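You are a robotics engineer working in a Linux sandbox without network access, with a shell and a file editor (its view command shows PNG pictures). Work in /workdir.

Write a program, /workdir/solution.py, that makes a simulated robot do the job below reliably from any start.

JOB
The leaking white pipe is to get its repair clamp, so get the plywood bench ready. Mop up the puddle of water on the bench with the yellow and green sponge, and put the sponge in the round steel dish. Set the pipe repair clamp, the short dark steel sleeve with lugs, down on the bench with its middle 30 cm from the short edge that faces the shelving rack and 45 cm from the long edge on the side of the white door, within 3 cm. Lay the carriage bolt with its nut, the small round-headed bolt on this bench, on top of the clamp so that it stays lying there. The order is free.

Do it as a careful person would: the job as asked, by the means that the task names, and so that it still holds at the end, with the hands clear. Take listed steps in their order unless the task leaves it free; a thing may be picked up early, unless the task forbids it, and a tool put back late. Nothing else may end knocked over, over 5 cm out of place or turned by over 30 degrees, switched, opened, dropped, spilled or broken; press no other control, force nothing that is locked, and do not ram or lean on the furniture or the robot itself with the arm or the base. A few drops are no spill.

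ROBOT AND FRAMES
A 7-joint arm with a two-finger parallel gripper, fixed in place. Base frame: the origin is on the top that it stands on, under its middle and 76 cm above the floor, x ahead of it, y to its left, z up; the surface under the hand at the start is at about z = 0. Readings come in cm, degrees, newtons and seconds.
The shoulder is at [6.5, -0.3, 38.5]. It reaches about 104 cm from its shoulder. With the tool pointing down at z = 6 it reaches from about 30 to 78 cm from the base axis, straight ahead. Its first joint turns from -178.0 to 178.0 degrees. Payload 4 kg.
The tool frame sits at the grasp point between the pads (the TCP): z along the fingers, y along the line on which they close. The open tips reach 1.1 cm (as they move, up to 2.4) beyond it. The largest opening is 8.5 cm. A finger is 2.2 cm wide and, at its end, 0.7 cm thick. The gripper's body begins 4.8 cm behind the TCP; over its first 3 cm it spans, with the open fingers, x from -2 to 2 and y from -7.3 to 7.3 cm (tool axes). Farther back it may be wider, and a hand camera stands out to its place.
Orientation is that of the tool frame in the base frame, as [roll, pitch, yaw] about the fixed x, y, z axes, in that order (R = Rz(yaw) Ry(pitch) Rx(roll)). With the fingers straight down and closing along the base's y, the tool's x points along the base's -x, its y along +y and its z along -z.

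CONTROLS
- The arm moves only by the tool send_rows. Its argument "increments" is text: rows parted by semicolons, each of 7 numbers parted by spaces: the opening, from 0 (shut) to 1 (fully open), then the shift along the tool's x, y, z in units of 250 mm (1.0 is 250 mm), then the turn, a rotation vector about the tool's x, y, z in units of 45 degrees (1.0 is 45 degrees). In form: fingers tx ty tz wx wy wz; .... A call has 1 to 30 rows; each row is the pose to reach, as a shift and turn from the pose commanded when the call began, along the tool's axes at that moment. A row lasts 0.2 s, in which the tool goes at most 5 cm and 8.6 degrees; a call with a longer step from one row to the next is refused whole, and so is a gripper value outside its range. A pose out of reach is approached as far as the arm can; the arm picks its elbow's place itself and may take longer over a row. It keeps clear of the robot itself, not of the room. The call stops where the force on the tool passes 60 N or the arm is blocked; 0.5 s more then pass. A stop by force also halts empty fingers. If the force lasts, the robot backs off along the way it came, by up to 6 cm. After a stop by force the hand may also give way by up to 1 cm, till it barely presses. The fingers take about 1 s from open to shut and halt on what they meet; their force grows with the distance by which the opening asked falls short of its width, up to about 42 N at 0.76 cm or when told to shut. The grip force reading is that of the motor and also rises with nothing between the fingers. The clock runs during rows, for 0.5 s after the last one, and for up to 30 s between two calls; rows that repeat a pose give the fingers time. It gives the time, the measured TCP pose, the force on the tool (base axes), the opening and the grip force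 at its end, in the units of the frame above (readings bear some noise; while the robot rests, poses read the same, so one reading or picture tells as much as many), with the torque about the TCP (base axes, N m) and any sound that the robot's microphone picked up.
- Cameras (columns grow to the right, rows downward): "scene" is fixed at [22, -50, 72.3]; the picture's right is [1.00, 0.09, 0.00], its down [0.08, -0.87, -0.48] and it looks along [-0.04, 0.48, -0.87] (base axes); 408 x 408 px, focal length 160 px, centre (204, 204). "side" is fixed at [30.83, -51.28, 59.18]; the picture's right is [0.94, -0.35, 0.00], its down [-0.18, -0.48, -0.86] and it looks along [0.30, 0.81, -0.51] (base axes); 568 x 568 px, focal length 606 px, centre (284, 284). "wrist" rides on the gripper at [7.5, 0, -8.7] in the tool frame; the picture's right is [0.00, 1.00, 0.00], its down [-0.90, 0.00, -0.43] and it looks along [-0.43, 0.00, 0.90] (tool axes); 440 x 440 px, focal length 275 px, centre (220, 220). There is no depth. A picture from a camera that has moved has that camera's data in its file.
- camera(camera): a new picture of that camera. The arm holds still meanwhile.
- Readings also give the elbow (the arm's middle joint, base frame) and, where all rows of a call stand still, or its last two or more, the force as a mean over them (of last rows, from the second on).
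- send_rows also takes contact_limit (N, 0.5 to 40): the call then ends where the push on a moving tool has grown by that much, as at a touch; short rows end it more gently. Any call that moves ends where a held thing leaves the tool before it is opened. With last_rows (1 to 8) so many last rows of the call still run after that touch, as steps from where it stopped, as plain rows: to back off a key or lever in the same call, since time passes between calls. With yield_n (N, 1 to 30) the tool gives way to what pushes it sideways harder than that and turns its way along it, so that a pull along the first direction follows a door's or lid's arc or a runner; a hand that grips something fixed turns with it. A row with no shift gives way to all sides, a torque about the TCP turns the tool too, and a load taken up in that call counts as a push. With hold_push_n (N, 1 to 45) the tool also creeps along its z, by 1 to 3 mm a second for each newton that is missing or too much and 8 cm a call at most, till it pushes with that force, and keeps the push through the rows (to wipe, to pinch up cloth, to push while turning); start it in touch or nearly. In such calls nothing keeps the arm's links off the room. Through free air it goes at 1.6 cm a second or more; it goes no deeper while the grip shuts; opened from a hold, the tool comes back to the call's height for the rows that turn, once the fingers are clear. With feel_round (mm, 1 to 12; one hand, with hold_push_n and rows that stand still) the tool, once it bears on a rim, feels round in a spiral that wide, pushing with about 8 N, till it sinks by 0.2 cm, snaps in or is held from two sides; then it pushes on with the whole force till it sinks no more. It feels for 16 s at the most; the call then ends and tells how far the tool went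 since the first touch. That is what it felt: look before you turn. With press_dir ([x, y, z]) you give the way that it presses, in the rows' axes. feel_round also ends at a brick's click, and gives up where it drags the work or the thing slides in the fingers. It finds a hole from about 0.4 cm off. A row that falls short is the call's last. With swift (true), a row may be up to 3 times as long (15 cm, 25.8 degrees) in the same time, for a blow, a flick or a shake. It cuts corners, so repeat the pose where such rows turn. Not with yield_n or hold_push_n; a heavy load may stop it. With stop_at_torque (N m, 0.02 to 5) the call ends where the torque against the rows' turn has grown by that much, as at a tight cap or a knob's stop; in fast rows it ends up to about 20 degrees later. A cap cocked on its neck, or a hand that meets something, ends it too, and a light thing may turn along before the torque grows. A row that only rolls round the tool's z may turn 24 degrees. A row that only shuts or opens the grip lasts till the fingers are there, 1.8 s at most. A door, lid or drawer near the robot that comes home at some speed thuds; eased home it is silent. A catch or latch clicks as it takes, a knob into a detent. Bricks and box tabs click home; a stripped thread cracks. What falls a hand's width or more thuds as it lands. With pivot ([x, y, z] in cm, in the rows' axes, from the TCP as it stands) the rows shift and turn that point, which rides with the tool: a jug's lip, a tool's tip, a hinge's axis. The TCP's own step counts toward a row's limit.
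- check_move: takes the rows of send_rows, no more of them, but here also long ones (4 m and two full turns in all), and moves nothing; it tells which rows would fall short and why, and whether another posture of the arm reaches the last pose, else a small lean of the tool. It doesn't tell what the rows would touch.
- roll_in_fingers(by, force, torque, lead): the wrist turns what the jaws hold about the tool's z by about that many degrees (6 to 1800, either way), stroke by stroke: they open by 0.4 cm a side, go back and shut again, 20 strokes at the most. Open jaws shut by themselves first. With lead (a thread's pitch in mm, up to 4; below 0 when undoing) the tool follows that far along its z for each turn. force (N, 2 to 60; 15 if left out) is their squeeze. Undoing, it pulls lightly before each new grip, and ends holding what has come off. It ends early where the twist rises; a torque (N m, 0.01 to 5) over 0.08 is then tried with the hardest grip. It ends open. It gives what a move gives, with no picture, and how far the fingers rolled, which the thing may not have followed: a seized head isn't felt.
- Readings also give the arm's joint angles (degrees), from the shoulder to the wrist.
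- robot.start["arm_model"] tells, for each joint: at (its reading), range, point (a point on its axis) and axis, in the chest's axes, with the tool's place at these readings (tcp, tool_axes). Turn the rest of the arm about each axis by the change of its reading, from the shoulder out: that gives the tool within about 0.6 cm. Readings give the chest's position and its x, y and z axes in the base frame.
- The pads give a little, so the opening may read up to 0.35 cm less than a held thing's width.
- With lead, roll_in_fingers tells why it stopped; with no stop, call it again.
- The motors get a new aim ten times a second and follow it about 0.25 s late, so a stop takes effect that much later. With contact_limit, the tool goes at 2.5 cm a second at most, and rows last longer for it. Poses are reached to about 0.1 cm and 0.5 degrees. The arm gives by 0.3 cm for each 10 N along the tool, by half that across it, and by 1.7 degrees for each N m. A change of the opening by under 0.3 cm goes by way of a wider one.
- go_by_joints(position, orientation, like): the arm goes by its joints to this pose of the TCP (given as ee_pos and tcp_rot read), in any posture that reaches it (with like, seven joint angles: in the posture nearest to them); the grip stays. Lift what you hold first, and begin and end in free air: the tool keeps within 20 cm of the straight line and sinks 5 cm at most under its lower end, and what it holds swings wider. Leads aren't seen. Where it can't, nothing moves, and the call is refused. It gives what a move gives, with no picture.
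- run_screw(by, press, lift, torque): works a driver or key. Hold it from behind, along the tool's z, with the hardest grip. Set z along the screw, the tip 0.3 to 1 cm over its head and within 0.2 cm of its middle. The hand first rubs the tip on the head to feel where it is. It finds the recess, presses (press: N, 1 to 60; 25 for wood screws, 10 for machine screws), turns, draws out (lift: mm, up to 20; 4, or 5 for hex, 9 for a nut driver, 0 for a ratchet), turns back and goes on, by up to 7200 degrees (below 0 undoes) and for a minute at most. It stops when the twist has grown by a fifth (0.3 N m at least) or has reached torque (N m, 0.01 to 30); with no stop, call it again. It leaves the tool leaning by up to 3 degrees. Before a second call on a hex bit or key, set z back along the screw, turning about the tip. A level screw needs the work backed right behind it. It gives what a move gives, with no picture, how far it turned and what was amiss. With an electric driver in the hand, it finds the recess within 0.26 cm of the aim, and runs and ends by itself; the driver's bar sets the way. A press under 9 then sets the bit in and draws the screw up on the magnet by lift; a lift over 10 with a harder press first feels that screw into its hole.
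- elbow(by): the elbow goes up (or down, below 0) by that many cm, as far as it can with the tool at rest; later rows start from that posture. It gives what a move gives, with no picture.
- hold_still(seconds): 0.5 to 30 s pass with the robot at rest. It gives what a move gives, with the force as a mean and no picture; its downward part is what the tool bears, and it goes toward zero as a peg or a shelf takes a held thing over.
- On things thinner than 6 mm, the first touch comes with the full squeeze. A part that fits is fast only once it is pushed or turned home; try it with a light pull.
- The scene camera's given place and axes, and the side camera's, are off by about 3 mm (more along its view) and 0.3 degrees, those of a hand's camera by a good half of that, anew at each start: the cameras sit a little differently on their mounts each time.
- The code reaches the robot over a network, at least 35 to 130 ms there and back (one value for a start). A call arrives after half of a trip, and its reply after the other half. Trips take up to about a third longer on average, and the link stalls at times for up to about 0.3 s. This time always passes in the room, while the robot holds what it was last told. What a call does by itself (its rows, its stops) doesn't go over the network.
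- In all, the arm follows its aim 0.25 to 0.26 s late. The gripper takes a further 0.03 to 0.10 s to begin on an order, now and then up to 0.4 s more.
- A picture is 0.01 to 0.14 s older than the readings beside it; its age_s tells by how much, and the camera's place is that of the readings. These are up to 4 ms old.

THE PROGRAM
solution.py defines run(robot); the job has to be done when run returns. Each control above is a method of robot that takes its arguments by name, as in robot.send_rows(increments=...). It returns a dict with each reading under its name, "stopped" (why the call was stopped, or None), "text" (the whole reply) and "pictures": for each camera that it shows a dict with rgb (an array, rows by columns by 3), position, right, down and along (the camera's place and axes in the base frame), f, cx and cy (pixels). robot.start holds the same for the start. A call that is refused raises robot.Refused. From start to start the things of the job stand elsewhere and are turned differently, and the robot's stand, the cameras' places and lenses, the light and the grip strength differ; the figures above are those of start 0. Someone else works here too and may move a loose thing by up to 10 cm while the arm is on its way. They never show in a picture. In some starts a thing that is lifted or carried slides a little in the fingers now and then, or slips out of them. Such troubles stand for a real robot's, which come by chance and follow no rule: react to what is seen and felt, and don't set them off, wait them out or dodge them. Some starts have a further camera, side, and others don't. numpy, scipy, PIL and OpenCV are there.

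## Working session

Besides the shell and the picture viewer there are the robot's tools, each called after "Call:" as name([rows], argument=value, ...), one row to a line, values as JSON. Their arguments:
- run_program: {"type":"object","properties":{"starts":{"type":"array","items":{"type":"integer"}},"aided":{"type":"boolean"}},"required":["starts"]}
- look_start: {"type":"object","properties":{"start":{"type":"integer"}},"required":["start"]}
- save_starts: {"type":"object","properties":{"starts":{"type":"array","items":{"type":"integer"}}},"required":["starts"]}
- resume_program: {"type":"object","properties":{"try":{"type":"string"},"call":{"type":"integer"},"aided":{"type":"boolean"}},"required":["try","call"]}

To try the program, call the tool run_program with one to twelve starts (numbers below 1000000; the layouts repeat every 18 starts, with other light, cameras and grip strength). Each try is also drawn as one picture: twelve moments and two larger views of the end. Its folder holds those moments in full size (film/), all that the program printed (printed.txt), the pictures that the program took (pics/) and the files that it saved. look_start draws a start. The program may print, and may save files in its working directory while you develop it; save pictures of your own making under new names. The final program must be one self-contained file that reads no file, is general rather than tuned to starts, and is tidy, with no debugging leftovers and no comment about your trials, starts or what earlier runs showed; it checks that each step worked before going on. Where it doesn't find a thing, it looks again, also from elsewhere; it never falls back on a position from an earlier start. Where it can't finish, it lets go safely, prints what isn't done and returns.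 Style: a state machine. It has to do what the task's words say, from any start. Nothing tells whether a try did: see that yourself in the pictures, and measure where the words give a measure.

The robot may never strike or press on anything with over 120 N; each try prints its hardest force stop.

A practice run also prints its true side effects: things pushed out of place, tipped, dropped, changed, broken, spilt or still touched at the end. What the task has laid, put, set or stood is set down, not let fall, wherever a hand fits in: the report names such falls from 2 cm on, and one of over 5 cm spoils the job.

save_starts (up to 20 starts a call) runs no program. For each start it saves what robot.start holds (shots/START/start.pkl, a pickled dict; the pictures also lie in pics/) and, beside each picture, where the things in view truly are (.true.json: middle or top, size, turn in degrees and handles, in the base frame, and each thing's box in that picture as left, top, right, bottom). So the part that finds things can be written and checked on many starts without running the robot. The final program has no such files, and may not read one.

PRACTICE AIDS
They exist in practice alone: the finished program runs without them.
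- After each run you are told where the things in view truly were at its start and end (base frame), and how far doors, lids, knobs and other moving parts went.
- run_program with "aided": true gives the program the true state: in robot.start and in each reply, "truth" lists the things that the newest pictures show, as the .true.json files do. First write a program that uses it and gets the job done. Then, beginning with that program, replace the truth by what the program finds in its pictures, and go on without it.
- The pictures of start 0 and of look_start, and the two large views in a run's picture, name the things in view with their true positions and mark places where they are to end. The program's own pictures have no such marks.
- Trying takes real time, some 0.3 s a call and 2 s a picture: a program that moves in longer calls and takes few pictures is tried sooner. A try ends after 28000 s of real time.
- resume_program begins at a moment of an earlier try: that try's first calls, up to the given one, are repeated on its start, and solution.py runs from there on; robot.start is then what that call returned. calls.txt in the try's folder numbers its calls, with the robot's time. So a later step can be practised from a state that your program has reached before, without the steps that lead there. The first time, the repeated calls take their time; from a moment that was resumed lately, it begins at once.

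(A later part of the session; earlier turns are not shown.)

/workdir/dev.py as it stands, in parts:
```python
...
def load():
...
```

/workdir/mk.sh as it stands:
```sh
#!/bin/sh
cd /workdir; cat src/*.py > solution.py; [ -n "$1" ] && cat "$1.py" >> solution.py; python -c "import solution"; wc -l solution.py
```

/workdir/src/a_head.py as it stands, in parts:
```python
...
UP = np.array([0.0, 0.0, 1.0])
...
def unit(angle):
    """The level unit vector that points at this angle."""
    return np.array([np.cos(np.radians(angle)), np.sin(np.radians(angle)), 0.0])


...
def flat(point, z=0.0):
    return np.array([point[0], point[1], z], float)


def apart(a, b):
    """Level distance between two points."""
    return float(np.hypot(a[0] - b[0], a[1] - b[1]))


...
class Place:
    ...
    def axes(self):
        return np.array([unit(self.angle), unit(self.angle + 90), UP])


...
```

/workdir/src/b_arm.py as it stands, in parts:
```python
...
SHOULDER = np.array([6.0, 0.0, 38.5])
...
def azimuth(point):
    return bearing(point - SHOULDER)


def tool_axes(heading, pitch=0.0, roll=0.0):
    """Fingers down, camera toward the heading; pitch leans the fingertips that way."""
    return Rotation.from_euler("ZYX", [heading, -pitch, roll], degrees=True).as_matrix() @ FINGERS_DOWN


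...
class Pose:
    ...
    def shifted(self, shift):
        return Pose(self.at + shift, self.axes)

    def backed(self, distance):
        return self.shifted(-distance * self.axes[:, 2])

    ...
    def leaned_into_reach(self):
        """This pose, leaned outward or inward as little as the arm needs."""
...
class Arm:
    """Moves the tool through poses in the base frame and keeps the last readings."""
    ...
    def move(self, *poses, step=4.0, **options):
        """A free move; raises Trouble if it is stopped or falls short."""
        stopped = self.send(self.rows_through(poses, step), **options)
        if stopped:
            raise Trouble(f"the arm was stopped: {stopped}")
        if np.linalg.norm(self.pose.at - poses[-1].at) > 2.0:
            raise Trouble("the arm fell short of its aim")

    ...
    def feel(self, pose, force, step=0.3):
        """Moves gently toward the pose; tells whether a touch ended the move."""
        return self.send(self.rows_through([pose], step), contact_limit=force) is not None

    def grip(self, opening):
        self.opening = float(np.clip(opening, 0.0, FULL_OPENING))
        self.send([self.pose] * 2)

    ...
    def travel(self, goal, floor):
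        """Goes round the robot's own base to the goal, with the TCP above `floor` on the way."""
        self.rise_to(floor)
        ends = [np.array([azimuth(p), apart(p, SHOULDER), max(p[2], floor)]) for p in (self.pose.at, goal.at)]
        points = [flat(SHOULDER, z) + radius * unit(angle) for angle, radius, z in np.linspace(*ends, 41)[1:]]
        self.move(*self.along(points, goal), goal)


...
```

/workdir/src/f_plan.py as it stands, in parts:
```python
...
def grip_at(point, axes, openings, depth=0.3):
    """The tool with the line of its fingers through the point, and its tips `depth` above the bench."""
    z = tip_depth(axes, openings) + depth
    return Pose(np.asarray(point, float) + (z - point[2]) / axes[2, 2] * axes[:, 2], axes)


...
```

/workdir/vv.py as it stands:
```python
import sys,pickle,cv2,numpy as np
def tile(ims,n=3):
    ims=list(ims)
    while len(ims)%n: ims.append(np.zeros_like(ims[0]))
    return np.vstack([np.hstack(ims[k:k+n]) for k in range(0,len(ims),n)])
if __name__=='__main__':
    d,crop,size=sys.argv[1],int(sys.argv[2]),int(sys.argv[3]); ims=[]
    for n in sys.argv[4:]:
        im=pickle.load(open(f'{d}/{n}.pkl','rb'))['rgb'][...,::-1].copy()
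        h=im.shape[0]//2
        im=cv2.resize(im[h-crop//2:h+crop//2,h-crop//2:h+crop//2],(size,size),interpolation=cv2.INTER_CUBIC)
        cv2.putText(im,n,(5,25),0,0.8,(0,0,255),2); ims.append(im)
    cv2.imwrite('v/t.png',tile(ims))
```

```bash
cd /workdir && cat src/g_job.py; cat dbg.py; cat dev.py; cat lv.py
```

```text
# ----------------------------------------------------------------- the robot

GOAL = (HALF_LENGTH - 30.0, HALF_WIDTH - 45.0)      # the clamp's place, in the bench's frame
GOAL_TOLERANCE = 1.8                                # leaves the rest of the 3 cm for errors of measuring
OVERVIEW = ((14, 14), (52, 15), (52, -17), (16, -19), (34, -2), (-20, -18), (-20, 18), (-54, -18), (-54, 18))
FREE_HEIGHT = 12.0                                  # the empty hand travels above this


class Worker:
    """What the robot knows of the bench, and the skills that the states are made of."""

    def __init__(self, robot):
        self.arm = Arm(robot)
        self.bench = self.space = self.pipe = self.hold = None
        self.places = {}
        self.keep_free = []

    def terrain(self, without=None):
        return Terrain(self.space, self.places, self.pipe, without)

    def look(self):
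        load = self.hold and np.vstack([self.hold.load(), self.hold.load(self.hold.thing.height)])
        view = View(self.arm.picture("wrist"), self.arm.pose, self.arm.width, load)
        self.space.add(view)
        return view

    def look_at(self, point, height, swing=0.0, slant=0.0):
        pose = camera_pose(point, height, swing, slant)
        self.arm.travel(pose, FREE_HEIGHT if height < 40 else 2 * FREE_HEIGHT)
        return self.look()

    def overview_spots(self):
        """Points that cover the bench as far as the arm reaches, from the goal's half on."""
        spots = [self.bench.point(*spot) for spot in OVERVIEW]
        return [flat(SHOULDER) + np.clip(apart(spot, SHOULDER), 30, 90) * unit(azimuth(spot))
                for spot in spots if abs(azimuth(spot)) < 130]

    def note(self, thing, view, area, leniency=1.0):
        """Finds the thing in the view, and remembers where it is or that it is not there."""
        self.places.pop(thing, None)
        place = thing.find(view, area, leniency)
        if place:
            self.places[thing] = place
        return place

    def search(self, thing, near=None):
        """Looks for the thing round its last place, and then all over the bench."""
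        spots = self.overview_spots()
        looks = [(spot, 45) for spot in spots] + [(spot, 36, 40, 15) for spot in spots]
        if near is not None:
            looks.sort(key=lambda look: apart(look[0], near))
            looks[:0] = [(near, 28), (near, 42), (near, 30, 50, 15), (near, 30, -50, 15)]
        for look in looks:
            try:
                view = self.look_at(*look)
            except OutOfReach:
                continue
            if self.note(thing, view, whole(self.bench)):
                return self.places[thing]
        raise Trouble(f"the {thing.name} is nowhere to be seen")

    def known(self, thing):
        return self.places.get(thing) or self.search(thing)

    def afresh(self, thing):
        return self.search(thing, self.known(thing).at)

    def approach(self, thing, plan):
        """Hovers over the thing until a picture from there confirms its place; gives the picture.

        `plan` turns the thing's place into a hold and the place that the hold refers to.
        """
        arm = self.arm
        for _ in range(5):
            hold, place = plan(self.known(thing))
            arm.rise_to(FREE_HEIGHT - 3)
            arm.grip(thing.opening)
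            arm.travel(hold.pose(place).backed(8.0).leaned_into_reach(), FREE_HEIGHT - 3)
            view = self.look()
            seen = self.note(thing, view, around(place.at, 14))
            if seen is None:
                self.search(thing, place.at)
                continue
            turn = wrap(seen.angle - place.angle)
            if thing is not CLAMP and abs(turn) > 90:
                seen = self.places[thing] = replace(seen, angle=seen.angle + 180)
            if apart(seen.at, place.at) < 2.0 and abs(wrap(seen.angle - place.angle)) < 12:
                return view
        raise Trouble(f"the {thing.name} does not stay where it was seen")

    def take(self, hold, place):
        arm, pose = self.arm, hold.pose(place)
        arm.move(pose.backed(5.0))
        arm.settle(pose.backed(5.0))
        if arm.feel(pose, 6.0, 0.5) and np.linalg.norm(arm.pose.at - pose.at) > 0.5:
            raise Trouble(f"the fingers met something on their way to the {hold.thing.name}")
        arm.grip(hold.thing.squeeze)
        self.hold = hold
        self.check_grip()

    def holding(self):
        if self.hold is None or not self.hold.thing.widths[0] <= self.arm.width <= self.hold.thing.widths[1]:
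            return False
        return self.hold.thing is not SPONGE or self.arm.reply["gripper_force"] > 1.5

    def check_grip(self):
        if not self.holding():
            raise Trouble(f"the {self.hold.thing.name} is not rightly in the fingers")

    def carry(self, goal):
        """Carries the load low and round other things, to just over the goal pose."""
        arm, terrain = self.arm, self.terrain(self.hold.thing)
        radius = np.linalg.norm(self.hold.load()[:, :2], axis=1).max() + 1.5
        points = [flat(point, goal.at[2]) for point in terrain.route(arm.pose.at, goal.at, radius)]
        poses = terrain.raised([arm.pose, *arm.along(points, goal)], self.hold)
        arm.move(poses[0], step=1.0)
        self.check_grip()
        arm.move(*poses[1:], step=2.0)
        self.check_grip()

    def lower(self, pose):
        """Lowers the load at the pose until it touches."""
        arm = self.arm
        arm.move(Pose(flat(pose.at, arm.pose.at[2]), pose.axes), step=1.0)
        touched = arm.feel(pose.shifted(-1.2 * UP), 3.0)
        self.check_grip()
        if not touched:
            raise Trouble(f"the {self.hold.thing.name} touched nothing")

    def release(self, place, opening=None):
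        arm, thing = self.arm, self.hold.thing
        arm.grip(opening or thing.opening)
        self.hold, self.places[thing] = None, place
        arm.move(arm.pose.backed(6.0).leaned_into_reach(), step=1.0)

    def park(self):
        """Sets the load down on a free spot of the bench."""
        spot = self.terrain(self.hold.thing).free_spot(self.arm.pose.at, self.keep_free)
        turn = azimuth(spot) - azimuth(self.arm.pose.at)
        place = Place(spot, self.arm.pose.heading - self.hold.grip.heading + turn)
        self.carry(self.hold.pose(place))
        self.lower(self.hold.pose(place))
        self.release(place)


# --------------------------------------------------------- the state machine

class Job(Worker):
    """The states: each method gives the next one, and any Trouble leads to `recover`."""
    PARTS = {"water": "mopping up the puddle", "sponge": "putting the sponge in the dish",
             "clamp": "setting the clamp in its place", "bolt": "laying the bolt on the clamp"}
    TRIES = 6

    def __init__(self, robot):
        super().__init__(robot)
        self.robot = robot
        self.done, self.tries = set(), Counter()
        self.views = []
        self.puddle = self.water = self.goal = self.clamp_goal = self.bare_clamp = None

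    def run(self):
        state = self.find_bench
        while state:
            try:
                state = state()
            except (Trouble, self.robot.Refused) as trouble:
                print(f"{state.__name__}: {trouble}")
                state = {"recover": self.let_go, "let_go": self.choose, "finish": None}.get(
                    state.__name__, self.recover)
        for part, words in self.PARTS.items():
            if part not in self.done:
                print(f"Not done: {words}.")
        if len(self.done) == len(self.PARTS):
            print("The bench is ready.")

    def may_try(self, part):
        self.tries[part] += 1
        return self.tries[part] <= self.TRIES

    def choose(self):
        if self.goal is None:
            return self.find_bench if self.may_try("bench") else self.finish
        if "water" not in self.done and self.may_try("water"):
            return self.inspect_water
        if "sponge" not in self.done and self.may_try("sponge"):
            return self.take_sponge
        if "clamp" not in self.done and self.may_try("clamp"):
            return self.take_clamp
        if "clamp" in self.done and "bolt" not in self.done and self.may_try("bolt"):
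            return self.take_bolt
        return self.finish

    def find_bench(self):
        if self.tries["bench"]:
            aside = unit(60 * (-1) ** self.tries["bench"])
            self.arm.travel(camera_pose(40 * aside, 45), 2 * FREE_HEIGHT)
        self.bench = fit_bench(View(self.arm.picture("scene")))
        if self.bench is None:
            raise Trouble("the scene camera does not show the bench")
        self.space = HeightMap(self.bench)
        return self.survey

    def survey(self):
        self.views += [self.look_at(spot, 52) for spot in self.overview_spots()[:4]]
        self.bench = fit_edges(self.bench, self.views)
        self.pipe = self.best(PIPE_TOP)
        if self.pipe and self.bench.local(self.pipe.at)[1] > 0 and self.may_try("bench"):
            self.bench = replace(self.bench, angle=self.bench.angle + 180)      # the pipe lies far from the door
            return self.survey
        self.places = {thing: place for thing in (SPONGE, DISH, CLAMP, BOLT) if (place := self.best(thing))}
        self.goal = self.bench.point(*GOAL)
        self.keep_free = [self.goal]
        return self.choose

    def best(self, sought):
        found = filter(None, (sought.find(view, whole(self.bench)) for view in self.views))
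        return max(found, key=lambda place: place.score, default=None)

    # The puddle and the sponge

    def find_puddle(self):
        grid = self.space.grid
        for spot in [None, *self.overview_spots()[::-1]]:
            if spot is not None:
                self.views.append(self.look_at(spot, 45))
            patches, count = ndimage.label(grid.shrink(water_map(self.views, grid)[0], 1.0))
            sizes = np.bincount(patches.ravel(), minlength=2)[1:] * grid.cell ** 2
            if sizes.max() > 8:
                self.puddle = grid.points[patches == 1 + np.argmax(sizes)]
                self.keep_free.append(self.puddle.mean(axis=0))
                return self.inspect_water
        raise Trouble("no puddle is to be seen")

    def inspect_water(self):
        if self.puddle is None:
            return self.find_puddle
        middle = self.puddle.mean(axis=0)
        views = [self.look_at(middle, 32, swing, 12) for swing in (45, -45)]
        self.pipe = PIPE_TOP.find(views[-1], around(middle, 14)) or self.pipe
        grid = Grid.around(Place(middle), 18, 0.2)
        region = np.zeros(grid.shape, bool)
        region[grid.index(self.puddle)] = True
        region = grid.grow(region, 2.6)
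        wet, lit = water_map(views + (self.views if self.water is None else []), grid)
        wet = grid.grow(grid.shrink(wet, 0.4), 0.4) & region
        print("water", wet.sum() * 0.04, "unlit", (region & ~lit).sum() * 0.04)
        if self.water is not None and wet.sum() * grid.cell ** 2 < 1.0:
            self.done.add("water")
            return self.choose
        self.water = grid.points[wet]
        return self.take_sponge

    def take_sponge(self):
        def plan(sponge):
            return cheapest(sponge_holds(sponge, self.terrain(SPONGE)), "sponge")

        self.done.discard("sponge")
        self.known(DISH)
        self.approach(SPONGE, plan)
        self.take(*plan(self.places[SPONGE]))
        if self.hold.lean() + abs(self.hold.grip.heading) > 3 and self.may_try("fetch"):
            return self.fetch_sponge
        return self.stow_sponge if "water" in self.done or self.tries["water"] > self.TRIES else self.mop

    def fetch_sponge(self):
        self.park()
        return self.take_sponge

    def mop(self):
        arm, hold = self.arm, self.hold
        strokes = mop_strokes(self.water, self.pipe)
        self.carry(hold.pose(strokes[0]))
        self.look()
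        self.lower(hold.pose(strokes[0]))
        lift = arm.pose.at[2] - hold.grip.at[2]
        for place in strokes + strokes[-2::-1]:
            arm.move(hold.pose(place, lift), step=0.5)
            self.check_grip()
        self.look()
        return self.stow_sponge

    def stow_sponge(self):
        arm, hold = self.arm, self.hold
        for _ in range(3):
            dish = self.places[DISH]
            place = Place(dish.at, azimuth(dish.at))
            self.carry(hold.pose(place))
            seen = self.note(DISH, self.look(), around(dish.at, 12), leniency=0.7)
            if seen is None:
                raise Trouble("the dish is no longer there")
            if apart(seen.at, dish.at) < 1.5:
                place = replace(place, at=seen.at)
                self.lower(hold.pose(place).leaned_into_reach())
                self.release(place, 7.6)
                return self.check_sponge
        raise Trouble("the dish does not stay where it was seen")

    def check_sponge(self):
        dish = self.afresh(DISH)
        sponge = self.note(SPONGE, self.look(), around(dish.at, 15))
        if sponge and apart(sponge.at, dish.at) < 2.5:
            self.done.add("sponge")
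        return self.choose

    # The clamp

    def take_clamp(self):
        def plan(clamp):
            hold, self.clamp_goal = cheapest(clamp_holds(clamp, self.goal, self.terrain(CLAMP)), "clamp")
            return hold, clamp

        self.look_at(self.goal, 32)
        self.approach(CLAMP, plan)
        self.take(*plan(self.places[CLAMP]))
        return self.set_clamp

    def set_clamp(self):
        pose = self.hold.pose(self.clamp_goal)
        self.carry(pose)
        self.lower(pose)
        self.release(self.clamp_goal)
        return self.check_clamp

    def check_clamp(self):
        if apart(self.afresh(CLAMP).at, self.goal) < GOAL_TOLERANCE:
            self.done.add("clamp")
        return self.choose

    # The bolt

    def take_bolt(self):
        def plan(bolt):
            return cheapest(bolt_holds(bolt, self.known(CLAMP)), "bolt"), bolt

        bolt = self.known(BOLT)
        if abs(wrap(bolt.angle - azimuth(bolt.at))) > 90:
            self.places[BOLT] = replace(bolt, angle=bolt.angle + 180)
        self.approach(BOLT, plan)
        self.take(*plan(self.places[BOLT]))
        return self.lay_bolt

    def lay_bolt(self):
        arm, hold, clamp = self.arm, self.hold, self.places[CLAMP]
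        stance = hold.on_clamp(clamp).shifted(-8.5 * unit(clamp.angle) + 1.8 * UP)
        self.carry(stance)
        arm.move(stance)
        view = self.look()
        self.bare_clamp = view, stance
        seen = self.note(CLAMP, view, around(clamp.at, 6))
        if seen is None or apart(seen.at, self.goal) > GOAL_TOLERANCE:
            self.done.discard("clamp")
            raise Trouble("the clamp is no longer in its place")
        seat = hold.on_clamp(seen)
        arm.move(seat.shifted(1.8 * UP), step=1.5)
        arm.settle(seat.shifted(1.8 * UP))
        arm.feel(seat, 2.5, 0.25)
        self.check_grip()
        self.release(Place(seen.point(BOLT_SEAT[0]), seen.angle), 2.2)
        return self.check_bolt

    def check_bolt(self):
        before, stance = self.bare_clamp
        self.arm.move(stance.shifted(4 * UP), stance)
        self.look()
        self.done.add("bolt")
        return self.choose

    # Troubles and the end

    def recover(self):
        self.arm.wait(0.5)
        if self.holding():
            self.park()
            return self.choose
        return self.let_go

    def let_go(self):
        """Opens the hand, low over the bench if there is something in it, and lifts it clear."""
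        arm, hold = self.arm, self.hold
        if hold:
            if self.holding():
                arm.feel(Pose(flat(arm.pose.at, hold.grip.at[2]), arm.pose.axes), 3.0)
            self.hold = None
            self.places[hold.thing] = Place(flat(arm.pose.at), arm.pose.heading)
            arm.grip(hold.thing.opening)
        arm.rise_to(FREE_HEIGHT)
        if hold:
            self.afresh(hold.thing)
        return self.choose

    def finish(self):
        self.arm.rise_to(2 * FREE_HEIGHT)
        return None


def run(robot):
    Job(robot).run()


import pickle as _pk, traceback as _tb, time as _tm
_LOG=[]; _ST=['']
def run(robot):
    job=Job(robot); arm=job.arm
    def r(x): return np.round(np.array(x,float),1).tolist()
    for name,f in list(vars(Job).items()):
        if callable(f) and not name.startswith('_') and name not in('run','may_try','best','choose'):
            def mk(f,name):
                def w(*a,**k):
                    _ST[0]=name
                    _EV.append(f"> {name} t={arm.reply['time']:.0f} cpu={_tm.process_time():.0f} pic={len(_LOG)} w={arm.width:.2f} gf={arm.reply['gripper_force']:.1f} z={arm.pose.at[2]:.2f}")
                    return f(job,*a,**k)
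                w.__name__=name; return w
            setattr(job,name,mk(f,name))
    pic0=robot.camera
    def picture(camera):
        rep=pic0(camera=camera); p=rep['pictures'][camera]
        load=job.hold and np.vstack([job.hold.load(),job.hold.load(job.hold.thing.height)])
        _LOG.append(dict(state=_ST[0],cam=camera,pic=p,at=arm.pose.at,axes=arm.pose.axes,width=arm.width,load=load,truth=rep.get('truth'),places={t.name:(p.at,p.angle,p.score) for t,p in job.places.items()},hold=job.hold and (job.hold.grip.at,job.hold.grip.axes)))
        return p
    arm.picture=picture
    note0=job.note
    def note(thing,view,area,leniency=1.0):
        p=note0(thing,view,area,leniency); _EV.append(f"   {thing.name} {p and (r(p.at[:2]),round(p.angle),round(p.score,2))} pic={len(_LOG)-1}"); return p
    job.note=note
    send0=arm.send
    def send(poses,**o):
        s=send0(poses,**o)
        if s or o or len(poses)==2 and poses[0] is poses[1]: _EV.append(f"   send {o} z={arm.pose.at[2]:.2f} aim={poses[-1].at[2]:.2f} w={arm.width:.2f} gf={arm.reply['gripper_force']:.1f} F={r(arm.reply['force'])} {s}")
        return s
    arm.send=send
    try: job.run()
    except Exception: _tb.print_exc(); print(_tb.format_exc())
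    open('events.txt','w').write('\n'.join(_EV))
    _pk.dump(dict(log=_LOG,bench=job.bench and (job.bench.at,job.bench.angle),pipe=job.pipe and (job.pipe.at,job.pipe.angle),puddle=job.puddle,start=robot.start.get('truth')),open('log.pkl','wb'))
_EV=[]
import glob,pickle,os,sys
exec(''.join(open(f).read() for f in sorted(glob.glob('/workdir/src/[a-f]_*.py'))))
from vv import tile
class Lazy(dict):
    def __getitem__(s,k): return dict.__getitem__(s,k)()
def load():
    D={}
    for f in sorted(glob.glob('/workdir/runs/0[01]*/data.pkl')):
        d=pickle.load(open(f,'rb')); n=int(f.split('start')[1].split('/')[0])
        T={t['name']:t for v in d.values() for t in v['truth']}
        b=T['plywood bench top']
        V=Lazy({k:(lambda v=v,k=k:View(v['pic'],Pose(v['at'],v['axes']) if k!='scene' else None,v['width'])) for k,v in d.items() if k!='start'})
        V['scene0']=lambda p=d['start']['pictures']['scene']:View(p)
        D[n]=(V,T,Place(np.array(b['top']),b['yaw']+180))
    return dict(sorted(D.items()))
def u8(x,lo=0,hi=255):
    x=np.clip((np.nan_to_num(x)-lo)/(hi-lo)*255,0,255).astype('u1')
    return np.ascontiguousarray(x[...,::-1] if x.ndim==3 else np.dstack([x]*3))
def lab(im,t):
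    im=im.copy(); cv2.putText(im,str(t),(3,16),0,.55,(0,0,255),2); return im
def starts():
    """{n:(scene view, bench place, start dict)} for all saved starts"""
    import json
    S={}
    for d in glob.glob('/workdir/shots/*'):
        n=int(os.path.basename(d)); s=pickle.load(open(d+'/start.pkl','rb'))
        b=[x for x in json.load(open(d+'/pics/000_scene.true.json'))['things'] if x['name']=='plywood bench top'][0]
        S[n]=(None,Place(np.array(b['top']),b['yaw']+180),s)
    return dict(sorted(S.items()))
def runlog(run):
    d=pickle.load(open(run+'/log.pkl','rb')); L=d['log']
    view=lambda i:View(L[i]['pic'],Pose(L[i]['at'],L[i]['axes']) if L[i]['cam']=='wrist' else None,L[i]['width'],L[i]['load'])
    return d,L,view
def ortho(v,g,z=0): return u8(cv2.remap(v.rgb,v.pixels(g.points+z*UP),None,cv2.INTER_CUBIC))[::-1]
import sys,pickle,cv2,numpy as np
from vv import tile
def show(run,idx=None,size=300,n=6):
    L=pickle.load(open(run+'/log.pkl','rb'))['log']; ims=[]
    for i in idx or range(len(L)):
        e=L[i]; im=cv2.resize(e['pic']['rgb'][...,::-1].copy(),(size,size),interpolation=cv2.INTER_AREA); cv2.putText(im,f"{i} {e['state']}",(3,16),0,.55,(0,0,255),2); ims.append(im)
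    cv2.imwrite('/workdir/v/t.png',tile(ims,n))
if __name__=='__main__':
    idx=[int(x) for x in sys.argv[2:]]
    show(sys.argv[1],idx,*((440,4) if 0<len(idx)<=12 else (290,6)))
```

```bash
cd /workdir && ls runs | tail -20; ls runs/012_start48; cat runs/012_start48/events.txt; cat runs/012_start48/printed.txt; cat x1.py; python lv.py runs/012_start36
```

```text
008_start31
008_start35
009_start20
009_start31
009_start35
010_start18
010_start19
010_start21
010_start22
010_start23
010_start24
010_start25
010_start26
010_start27
010_start29
010_start30
010_start34
012_start36
012_start48
013_start36
calls.txt
events.txt
film
film.png
log.pkl
pics
printed.txt
solution.py
> find_bench t=0 cpu=1 pic=0 w=8.50 gf=0.0 z=22.16
> survey t=0 cpu=2 pic=1 w=8.50 gf=0.0 z=22.16
> inspect_water t=14 cpu=19 pic=5 w=8.50 gf=0.0 z=41.89
> find_puddle t=14 cpu=19 pic=5 w=8.50 gf=0.0 z=41.89
> inspect_water t=14 cpu=19 pic=5 w=8.50 gf=0.0 z=41.89
> take_sponge t=37 cpu=20 pic=7 w=8.50 gf=0.1 z=23.24
   send {} z=23.26 aim=23.24 w=8.50 gf=0.0 F=[0.0, 0.5, -0.4] None
   sponge ([21.0, 85.9], 152, np.float64(1.0)) pic=7
   send {'contact_limit': 6.0} z=3.72 aim=3.72 w=8.50 gf=0.2 F=[0.3, 0.0, 0.4] None
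   send {} z=3.91 aim=3.72 w=4.81 gf=2.5 F=[-1.8, -0.6, 2.1] None
> fetch_sponge t=50 cpu=21 pic=8 w=4.81 gf=2.5 z=3.91
> recover t=52 cpu=22 pic=8 w=4.87 gf=0.3 z=6.37
> let_go t=53 cpu=22 pic=8 w=4.68 gf=1.4 z=6.36
   send {} z=6.45 aim=6.36 w=8.47 gf=0.1 F=[-0.3, 0.1, 0.2] None
   sponge ([21.9, 85.8], 140, np.float64(0.96)) pic=8
> inspect_water t=57 cpu=22 pic=9 w=8.47 gf=0.1 z=17.21
> take_sponge t=65 cpu=23 pic=11 w=8.47 gf=0.1 z=23.42
   send {} z=23.39 aim=23.42 w=8.47 gf=0.0 F=[-0.2, 0.5, -0.7] None
   sponge ([21.9, 85.8], 141, np.float64(0.99)) pic=11
   send {'contact_limit': 6.0} z=3.63 aim=3.59 w=8.47 gf=0.1 F=[0.4, 0.3, -0.5] None
   send {} z=3.87 aim=3.63 w=4.81 gf=3.6 F=[-1.2, -0.7, 1.6] None
> fetch_sponge t=78 cpu=24 pic=12 w=4.81 gf=3.6 z=3.87
> recover t=79 cpu=24 pic=12 w=4.71 gf=0.4 z=6.12
> let_go t=80 cpu=24 pic=12 w=4.71 gf=0.9 z=6.17
   send {} z=6.17 aim=6.17 w=8.48 gf=0.2 F=[-0.3, -0.4, 0.2] None
   sponge ([22.7, 85.7], 133, np.float64(0.95)) pic=12
> inspect_water t=85 cpu=25 pic=13 w=8.48 gf=0.1 z=17.42
> take_sponge t=94 cpu=26 pic=15 w=8.48 gf=0.0 z=23.18
   send {} z=23.23 aim=23.18 w=8.48 gf=0.0 F=[0.1, -0.7, 0.5] None
   sponge ([22.7, 85.7], 133, np.float64(0.99)) pic=15
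   send {'contact_limit': 6.0} z=3.44 aim=3.47 w=8.48 gf=0.2 F=[-0.7, -0.3, 0.3] None
   send {} z=3.77 aim=3.44 w=4.88 gf=5.6 F=[-0.9, -0.5, 2.4] None
> fetch_sponge t=107 cpu=28 pic=16 w=4.88 gf=5.6 z=3.77
   send {'contact_limit': 3.0} z=4.97 aim=2.27 w=4.71 gf=0.1 F=[-0.3, -1.3, -0.1] stopped in row 6: the held thing left the tool; the commanded pose is now the measured one
> recover t=114 cpu=28 pic=16 w=4.71 gf=0.1 z=4.97
> let_go t=115 cpu=28 pic=16 w=4.71 gf=0.1 z=4.94
   send {} z=4.94 aim=4.94 w=8.49 gf=0.1 F=[0.8, 0.0, -0.7] None
   sponge ([16.3, 64.6], 118, np.float64(0.99)) pic=16
> inspect_water t=120 cpu=28 pic=17 w=8.49 gf=0.0 z=18.06
> take_sponge t=128 cpu=29 pic=19 w=8.49 gf=0.1 z=23.36
   send {} z=23.37 aim=23.36 w=8.49 gf=0.0 F=[0.4, 0.0, 0.4] None
   sponge ([16.3, 64.7], 118, np.float64(0.96)) pic=19
   send {'contact_limit': 6.0} z=2.86 aim=2.90 w=8.49 gf=0.1 F=[0.5, -0.3, 0.0] None
   send {} z=3.11 aim=2.86 w=4.91 gf=6.4 F=[-0.3, -1.0, 3.7] None
> mop t=140 cpu=30 pic=20 w=4.91 gf=6.4 z=3.11
   send {'contact_limit': 3.0} z=3.24 aim=1.70 w=4.86 gf=5.6 F=[0.6, 0.8, 1.8] stopped in row 11: the force on the tool changed by as much as was asked; the commanded pose now lies on the row's line, as far along as the tool got
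> stow_sponge t=170 cpu=31 pic=22 w=4.86 gf=5.9 z=3.12
   dish ([19.9, 21.8], 0, np.float64(0.56)) pic=22
   send {'contact_limit': 3.0} z=4.68 aim=1.70 w=4.86 gf=5.9 F=[-0.1, 0.4, 1.2] stopped in row 15: the force on the tool changed by as much as was asked; the commanded pose now lies on the row's line, as far along as the tool got
   send {} z=4.58 aim=4.68 w=7.60 gf=0.0 F=[-0.2, 0.3, -0.3] None
> check_sponge t=184 cpu=31 pic=23 w=7.60 gf=0.0 z=10.69
   dish ([19.6, 21.5], 0, np.float64(0.79)) pic=23
   sponge ([20.0, 21.4], 58, np.float64(0.63)) pic=24
> inspect_water t=186 cpu=32 pic=25 w=7.60 gf=0.0 z=20.47
> take_clamp t=193 cpu=33 pic=27 w=7.60 gf=0.1 z=23.21
   send {} z=21.56 aim=21.50 w=5.48 gf=0.1 F=[-0.3, -0.3, -0.3] None
   clamp ([54.0, 49.6], -5, np.float64(0.81)) pic=28
   send {'contact_limit': 6.0} z=2.70 aim=2.77 w=5.48 gf=0.0 F=[0.8, 0.4, 0.3] None
   send {} z=2.69 aim=2.70 w=2.60 gf=34.0 F=[0.4, 0.0, 0.5] None
> set_clamp t=208 cpu=34 pic=29 w=2.60 gf=34.0 z=2.69
   send {'contact_limit': 3.0} z=2.78 aim=1.57 w=2.60 gf=34.0 F=[-0.7, 0.0, 0.7] stopped in row 11: the force on the tool changed by as much as was asked; the commanded pose now lies on the row's line, as far along as the tool got
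   send {} z=2.77 aim=2.78 w=5.52 gf=0.1 F=[0.2, -0.1, -0.6] None
> check_clamp t=222 cpu=34 pic=29 w=5.52 gf=0.1 z=8.73
   clamp ([31.5, 67.1], 70, np.float64(0.77)) pic=29
> take_bolt t=224 cpu=35 pic=30 w=5.52 gf=0.1 z=17.80
   send {} z=17.79 aim=17.80 w=3.23 gf=0.0 F=[0.6, -0.3, 0.5] None
   bolt ([42.0, 49.5], 87, np.float64(0.82)) pic=30
   send {'contact_limit': 6.0} z=2.77 aim=2.82 w=3.19 gf=0.1 F=[-1.0, 0.6, 0.8] None
   send {} z=2.80 aim=2.77 w=0.91 gf=34.2 F=[-0.2, -0.1, 0.1] None
> lay_bolt t=236 cpu=36 pic=31 w=0.91 gf=34.2 z=2.80
   clamp ([31.8, 67.3], 67, np.float64(0.72)) pic=31
   send {'contact_limit': 2.5} z=6.07 aim=6.12 w=0.91 gf=34.0 F=[-0.7, -0.6, -0.4] None
   send {} z=6.16 aim=6.07 w=2.15 gf=0.2 F=[0.3, -0.5, 0.0] None
> check_bolt t=250 cpu=37 pic=32 w=2.15 gf=0.0 z=11.95
> finish t=251 cpu=37 pic=33 w=2.15 gf=0.1 z=7.85water 75.60000000000001 unlit 7.640000000000001
fetch_sponge: the sponge is not rightly in the fingers
water 75.32000000000001 unlit 8.0
fetch_sponge: the sponge is not rightly in the fingers
water 75.60000000000001 unlit 7.96
fetch_sponge: the sponge is not rightly in the fingers
water 74.92 unlit 8.88
water 0.0 unlit 1.92
The bench is ready.


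import pickle
def run(robot):
    a=Arm(robot); B=Place(np.array([35.84,1.01,0]),45.04); L=[]
    a.grip(8.5)
    for u,v in[(16,-26.8),(15,-23),(13,-21),(10,-27),(9.6,-21),(20,-21),(20,-28),(15,-19),(15,-16),(5,-22),(14,-29.3),(16,-26.8)]:
        axes=tool_axes(B.angle-100); eye=B.point(u,v)-17*np.array([.2,.455,-1]); pose=Pose(eye-axes@CAMERA_MOUNT,axes)
        a.travel(pose,8); L.append(dict(state=f'{u},{v}',cam='wrist',pic=a.picture('wrist'),at=a.pose.at,axes=a.pose.axes,width=8.5,load=None))
    pickle.dump(dict(log=L),open('log.pkl','wb'))
```

View /workdir/v/t.png

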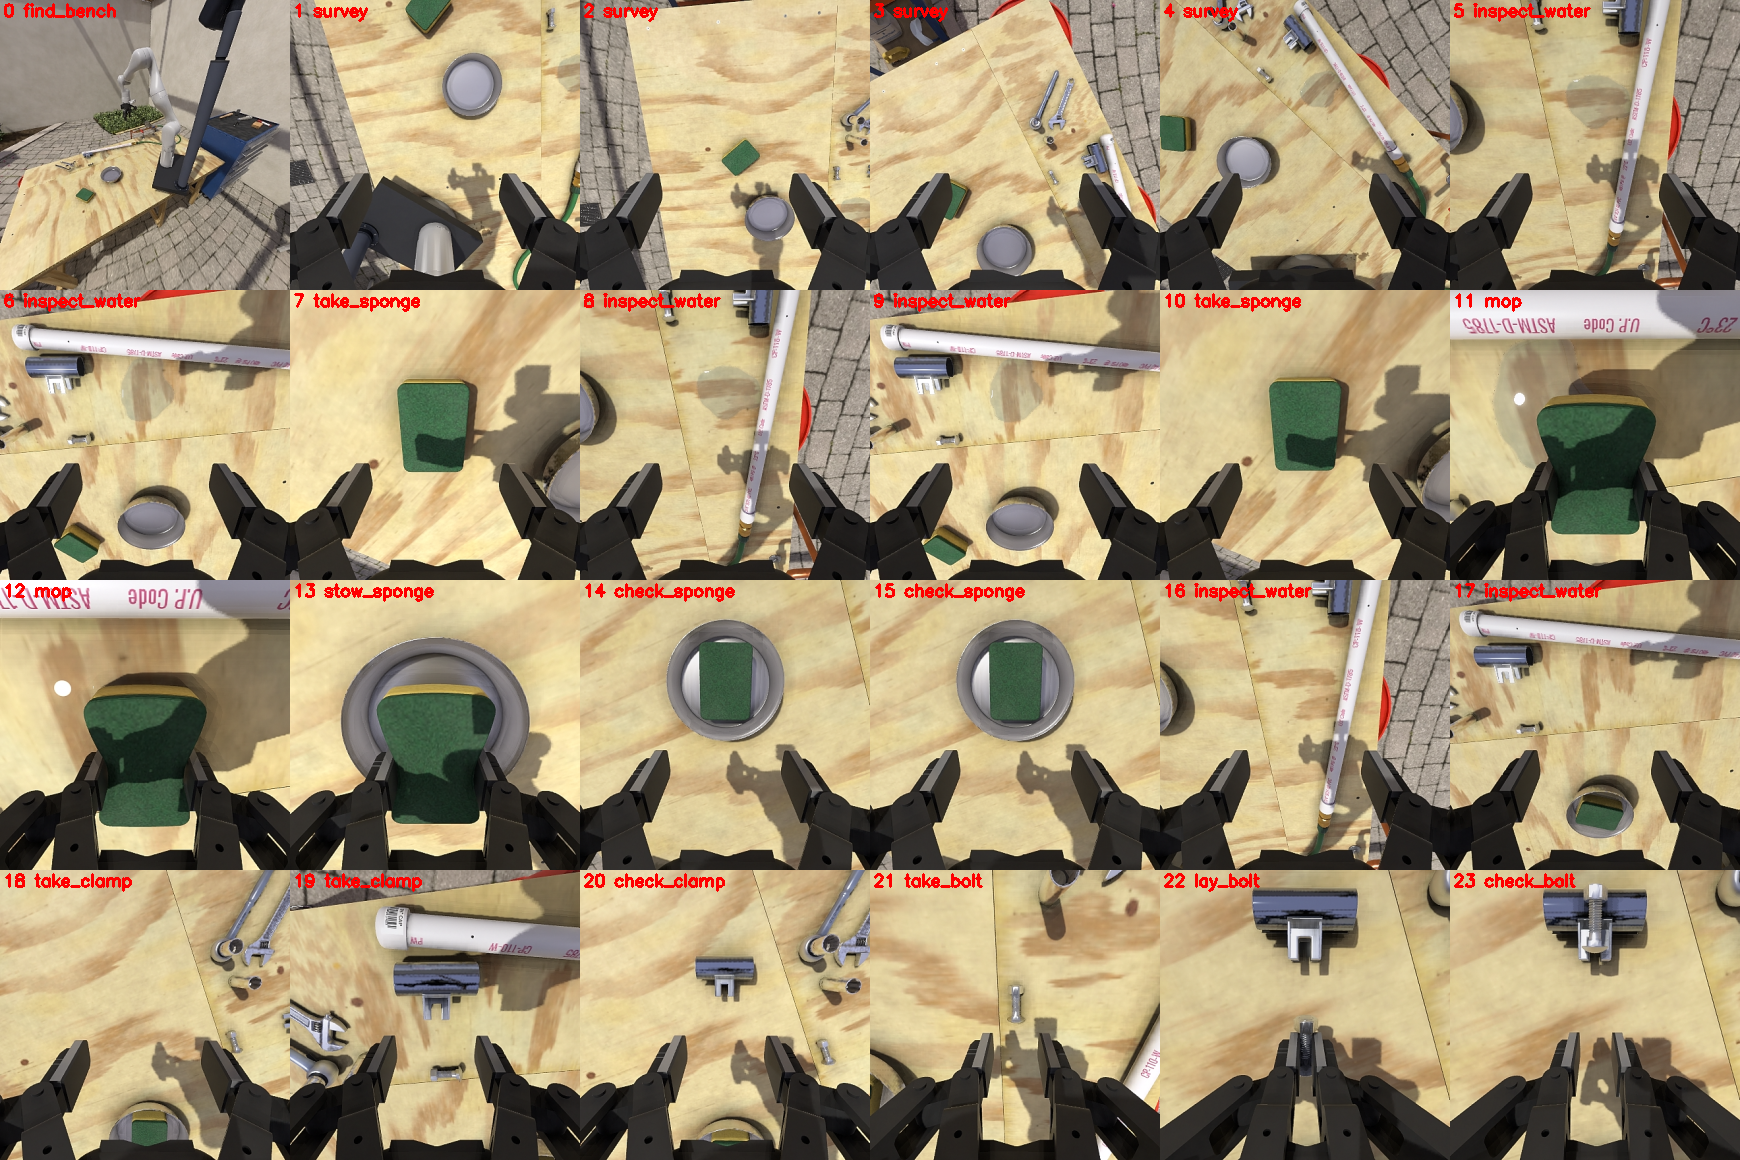

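```bash
cd /workdir && cat t3.py; cat e5.py | head -80; python - <<'E'
from dev import *
D=load()
for n,(V,T,B) in D.items(): print(n,list(V.keys()))
print({k:{a:b for a,b in v.items() if a!='box'} for k,v in T.items() if 'sponge' in k or 'bolt' in k or 'dish' in k})
E
```

```text
from t1 import *
for n,(V,T,B) in D.items():
    b=Place(B.point(0,-14.9),B.angle); m=HeightMap(b)
    for k in('s0','s1','s2','s3','p1','p2'): m.add(V[k])
    pl={t:tp(T,B,t.name) for t in(SPONGE,DISH,CLAMP,BOLT)}; pipe=tp(T,B,'pipe')
    h,p=cheapest(sponge_holds(pl[SPONGE],Terrain(m,pl,pipe,SPONGE)),'')
    print(n,'sponge',h.grip.at.round(1),Rotation.from_matrix(h.grip.axes@FINGERS_DOWN).as_euler('ZYX',degrees=True).round(),round(h.pose(p).stretch(),1),end=' ')
    pl.pop(SPONGE); m=HeightMap(b); m.doubts[:]=0
    h,p=cheapest(clamp_holds(pl[CLAMP],B.point(46,-21.9),Terrain(m,pl,pipe,CLAMP)),''); print('clamp',h.grip.at.round(2),round(h.lean()),round(wrap(p.angle-azimuth(p.at))),end=' ')
    h=cheapest(bolt_holds(pl[BOLT],p),''); print('bolt',h.grip.at.round(2),round(h.lean()))
import pickle
def run(robot):
    a=Arm(robot); T={t['name']:t for t in robot.start['truth']}
    b=T['plywood bench top']; B=Place(np.array(b['top']),b['yaw']+180)
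    out={'start':{k:v for k,v in robot.start.items()}}
    def shot(n,cam='wrist'):
        r=robot.camera(camera=cam); out[n]=dict(pic=r['pictures'][cam],at=a.pose.at,axes=a.pose.axes,width=a.width,truth=r['truth'],q=a.reply['joint angles'])
    def go(n,pose,floor=12):
        try: a.travel(pose,floor); shot(n)
        except Trouble as e: print(n,e,a.reply['joint angles'])
    for k,(u,v) in enumerate([(12,-2),(52,0),(52,-32),(15,-32)]):
        t=B.point(u,v)
        if apart(t,SHOULDER)<30: t=flat(SHOULDER)+30*unit(azimuth(t))
        go(f's{k}',camera_pose(t,52),20)
    shot('scene','scene')
    pud=B.point(16,-38)
    for k,(sw,sl) in enumerate([(0,0),(50,12),(-50,12)]):
        go(f'p{k}',camera_pose(pud,32,sw,sl))
    c=Place(flat(T['pipe repair clamp']['centre']),T['pipe repair clamp']['yaw']+90)
    go('c0',camera_pose(c.at,22))
    for p in range(0,40,2):
        pose=Pose(c.point(-2.25,0,2.75),tool_axes(c.angle,p))
        if pose.in_reach(): break
    a.grip(5.5); go('c1',pose.shifted(-7*pose.axes[:,2]),9)
    bo=Place(flat(T['carriage bolt']['centre']),B.angle)
    go('b0',camera_pose(bo.at,22))
    a.grip(3.2); go('b1',Pose(bo.point(0,0,9),tool_axes(bo.angle,3)),9)
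    a.grip(8.5); a.rise_to(14)
    go('g0',camera_pose(flat(T['sponge']['centre']),26))
    go('d0',camera_pose(flat(T['steel parts dish']['centre']),30))
    pickle.dump(out,open('data.pkl','wb'))
    print({k:(int(v['q'][2]),int(v['q'][4]),int(v['q'][6])) for k,v in out.items() if k in ('s0','p2','c1','d0')})
18 ['s0', 's1', 's2', 's3', 'scene', 'p0', 'p1', 'p2', 'c0', 'c1', 'b0', 'b1', 'g0', 'd0', 'scene0']
19 ['s0', 's1', 's2', 's3', 'scene', 'p0', 'p1', 'p2', 'c0', 'c1', 'b0', 'b1', 'g0', 'd0', 'scene0']
20 ['s0', 's1', 's2', 's3', 'scene', 'p0', 'p1', 'p2', 'c0', 'c1', 'b0', 'b1', 'g0', 'd0', 'scene0']
21 ['s0', 's1', 's2', 's3', 'scene', 'p0', 'p1', 'p2', 'c0', 'c1', 'b0', 'b1', 'g0', 'd0', 'scene0']
22 ['s0', 's1', 's2', 's3', 'scene', 'p0', 'p1', 'p2', 'c0', 'c1', 'b0', 'b1', 'g0', 'd0', 'scene0']
23 ['s0', 's1', 's2', 's3', 'scene', 'p0', 'p1', 'p2', 'c0', 'c1', 'b0', 'b1', 'g0', 'd0', 'scene0']
24 ['s0', 's1', 's2', 's3', 'scene', 'p0', 'p1', 'p2', 'c0', 'c1', 'b0', 'b1', 'g0', 'd0', 'scene0']
25 ['s0', 's1', 's2', 's3', 'scene', 'p0', 'p1', 'p2', 'c0', 'c1', 'b0', 'b1', 'g0', 'd0', 'scene0']
26 ['s0', 's1', 's2', 's3', 'scene', 'p0', 'p1', 'p2', 'c0', 'c1', 'b0', 'b1', 'g0', 'd0', 'scene0']
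27 ['s0', 's1', 's2', 's3', 'scene', 'p0', 'p1', 'p2', 'c0', 'c1', 'b0', 'b1', 'g0', 'd0', 'scene0']
29 ['s0', 's1', 's2', 's3', 'scene', 'p0', 'p1', 'p2', 'c0', 'c1', 'b0', 'b1', 'g0', 'd0', 'scene0']
30 ['s0', 's1', 's2', 's3', 'scene', 'p0', 'p1', 'p2', 'c0', 'c1', 'b0', 'b1', 'g0', 'd0', 'scene0']
31 ['s0', 's1', 's2', 's3', 'scene', 'p0', 'p1', 'p2', 'c0', 'c1', 'b0', 'b1', 'g0', 'd0', 'scene0']
34 ['s0', 's1', 's2', 's3', 'scene', 'p0', 'p1', 'p2', 'c0', 'c1', 'b0', 'b1', 'g0', 'd0', 'scene0']
35 ['s0', 's1', 's2', 's3', 'scene', 'p0', 'p1', 'p2', 'c0', 'c1', 'b0', 'b1', 'g0', 'd0', 'scene0']
{'sponge': {'name': 'sponge', 'centre': [1.2, 31.6, 1.6], 'corners': [[6.5, 32.7, 0.3], [2.3, 36.9, 0.3], [-4.1, 30.5, 0.3], [0.2, 26.3, 0.3]], 'top_z': 3.2}, 'steel parts dish': {'name': 'steel parts dish', 'centre': [14.7, -31.3, 2.1], 'size': [15.0, 14.6, 4.2], 'yaw': 97.0, 'tilt': 0, 'foot_top_z': [0.0, 4.2]}, 'carriage bolt': {'name': 'carriage bolt', 'centre': [42.0, -0.4, 0.9], 'size': [2.0, 2.0, 4.3], 'yaw': -90.0, 'tilt': 94, 'foot_top_z': [-0.3, 2.0]}}
```

```bash
cd /workdir && cat > x2.py <<'E'


import pickle
def run(robot):
    a=Arm(robot); T={t['name']:t for t in robot.start['truth']}; L=[]
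    s=flat(T['sponge']['centre']); print(T['sponge'], apart(s,SHOULDER))
    def shot(n):
        r=robot.camera(camera='wrist'); L.append(dict(state=n,cam='wrist',pic=r['pictures']['wrist'],at=a.pose.at,axes=a.pose.axes,width=a.width,load=None))
        t=[t for t in r['truth'] if t['name']=='sponge']; print(n,a.pose.at,a.reply['force'],t)
    a.grip(3.0)
    pose=Pose(flat(s,5.5),tool_axes(azimuth(s)))
    for _ in range(3): pose=grip_at(flat(s,3.2),pose.leaned_into_reach().axes,(3.0,),3.2)
    print(pose.at,np.degrees(np.arccos(-pose.axes[2,2])))
    a.travel(pose.backed(8).leaned_into_reach(),10); shot('hover')
    a.move(pose.backed(2))
    print(a.feel(pose.shifted(-1.2*UP),4.0)); shot('touch')
    p=a.pose; d=-unit(azimuth(s))
    for k in (3,8,18):
        a.move(p.shifted(k*d),step=1.0); shot(f'drag{k}')
    a.move(a.pose.backed(8)); shot('up')
    pickle.dump(dict(log=L),open('log.pkl','wb'))
E
./mk.sh x2
```

```text
1190 solution.py
```

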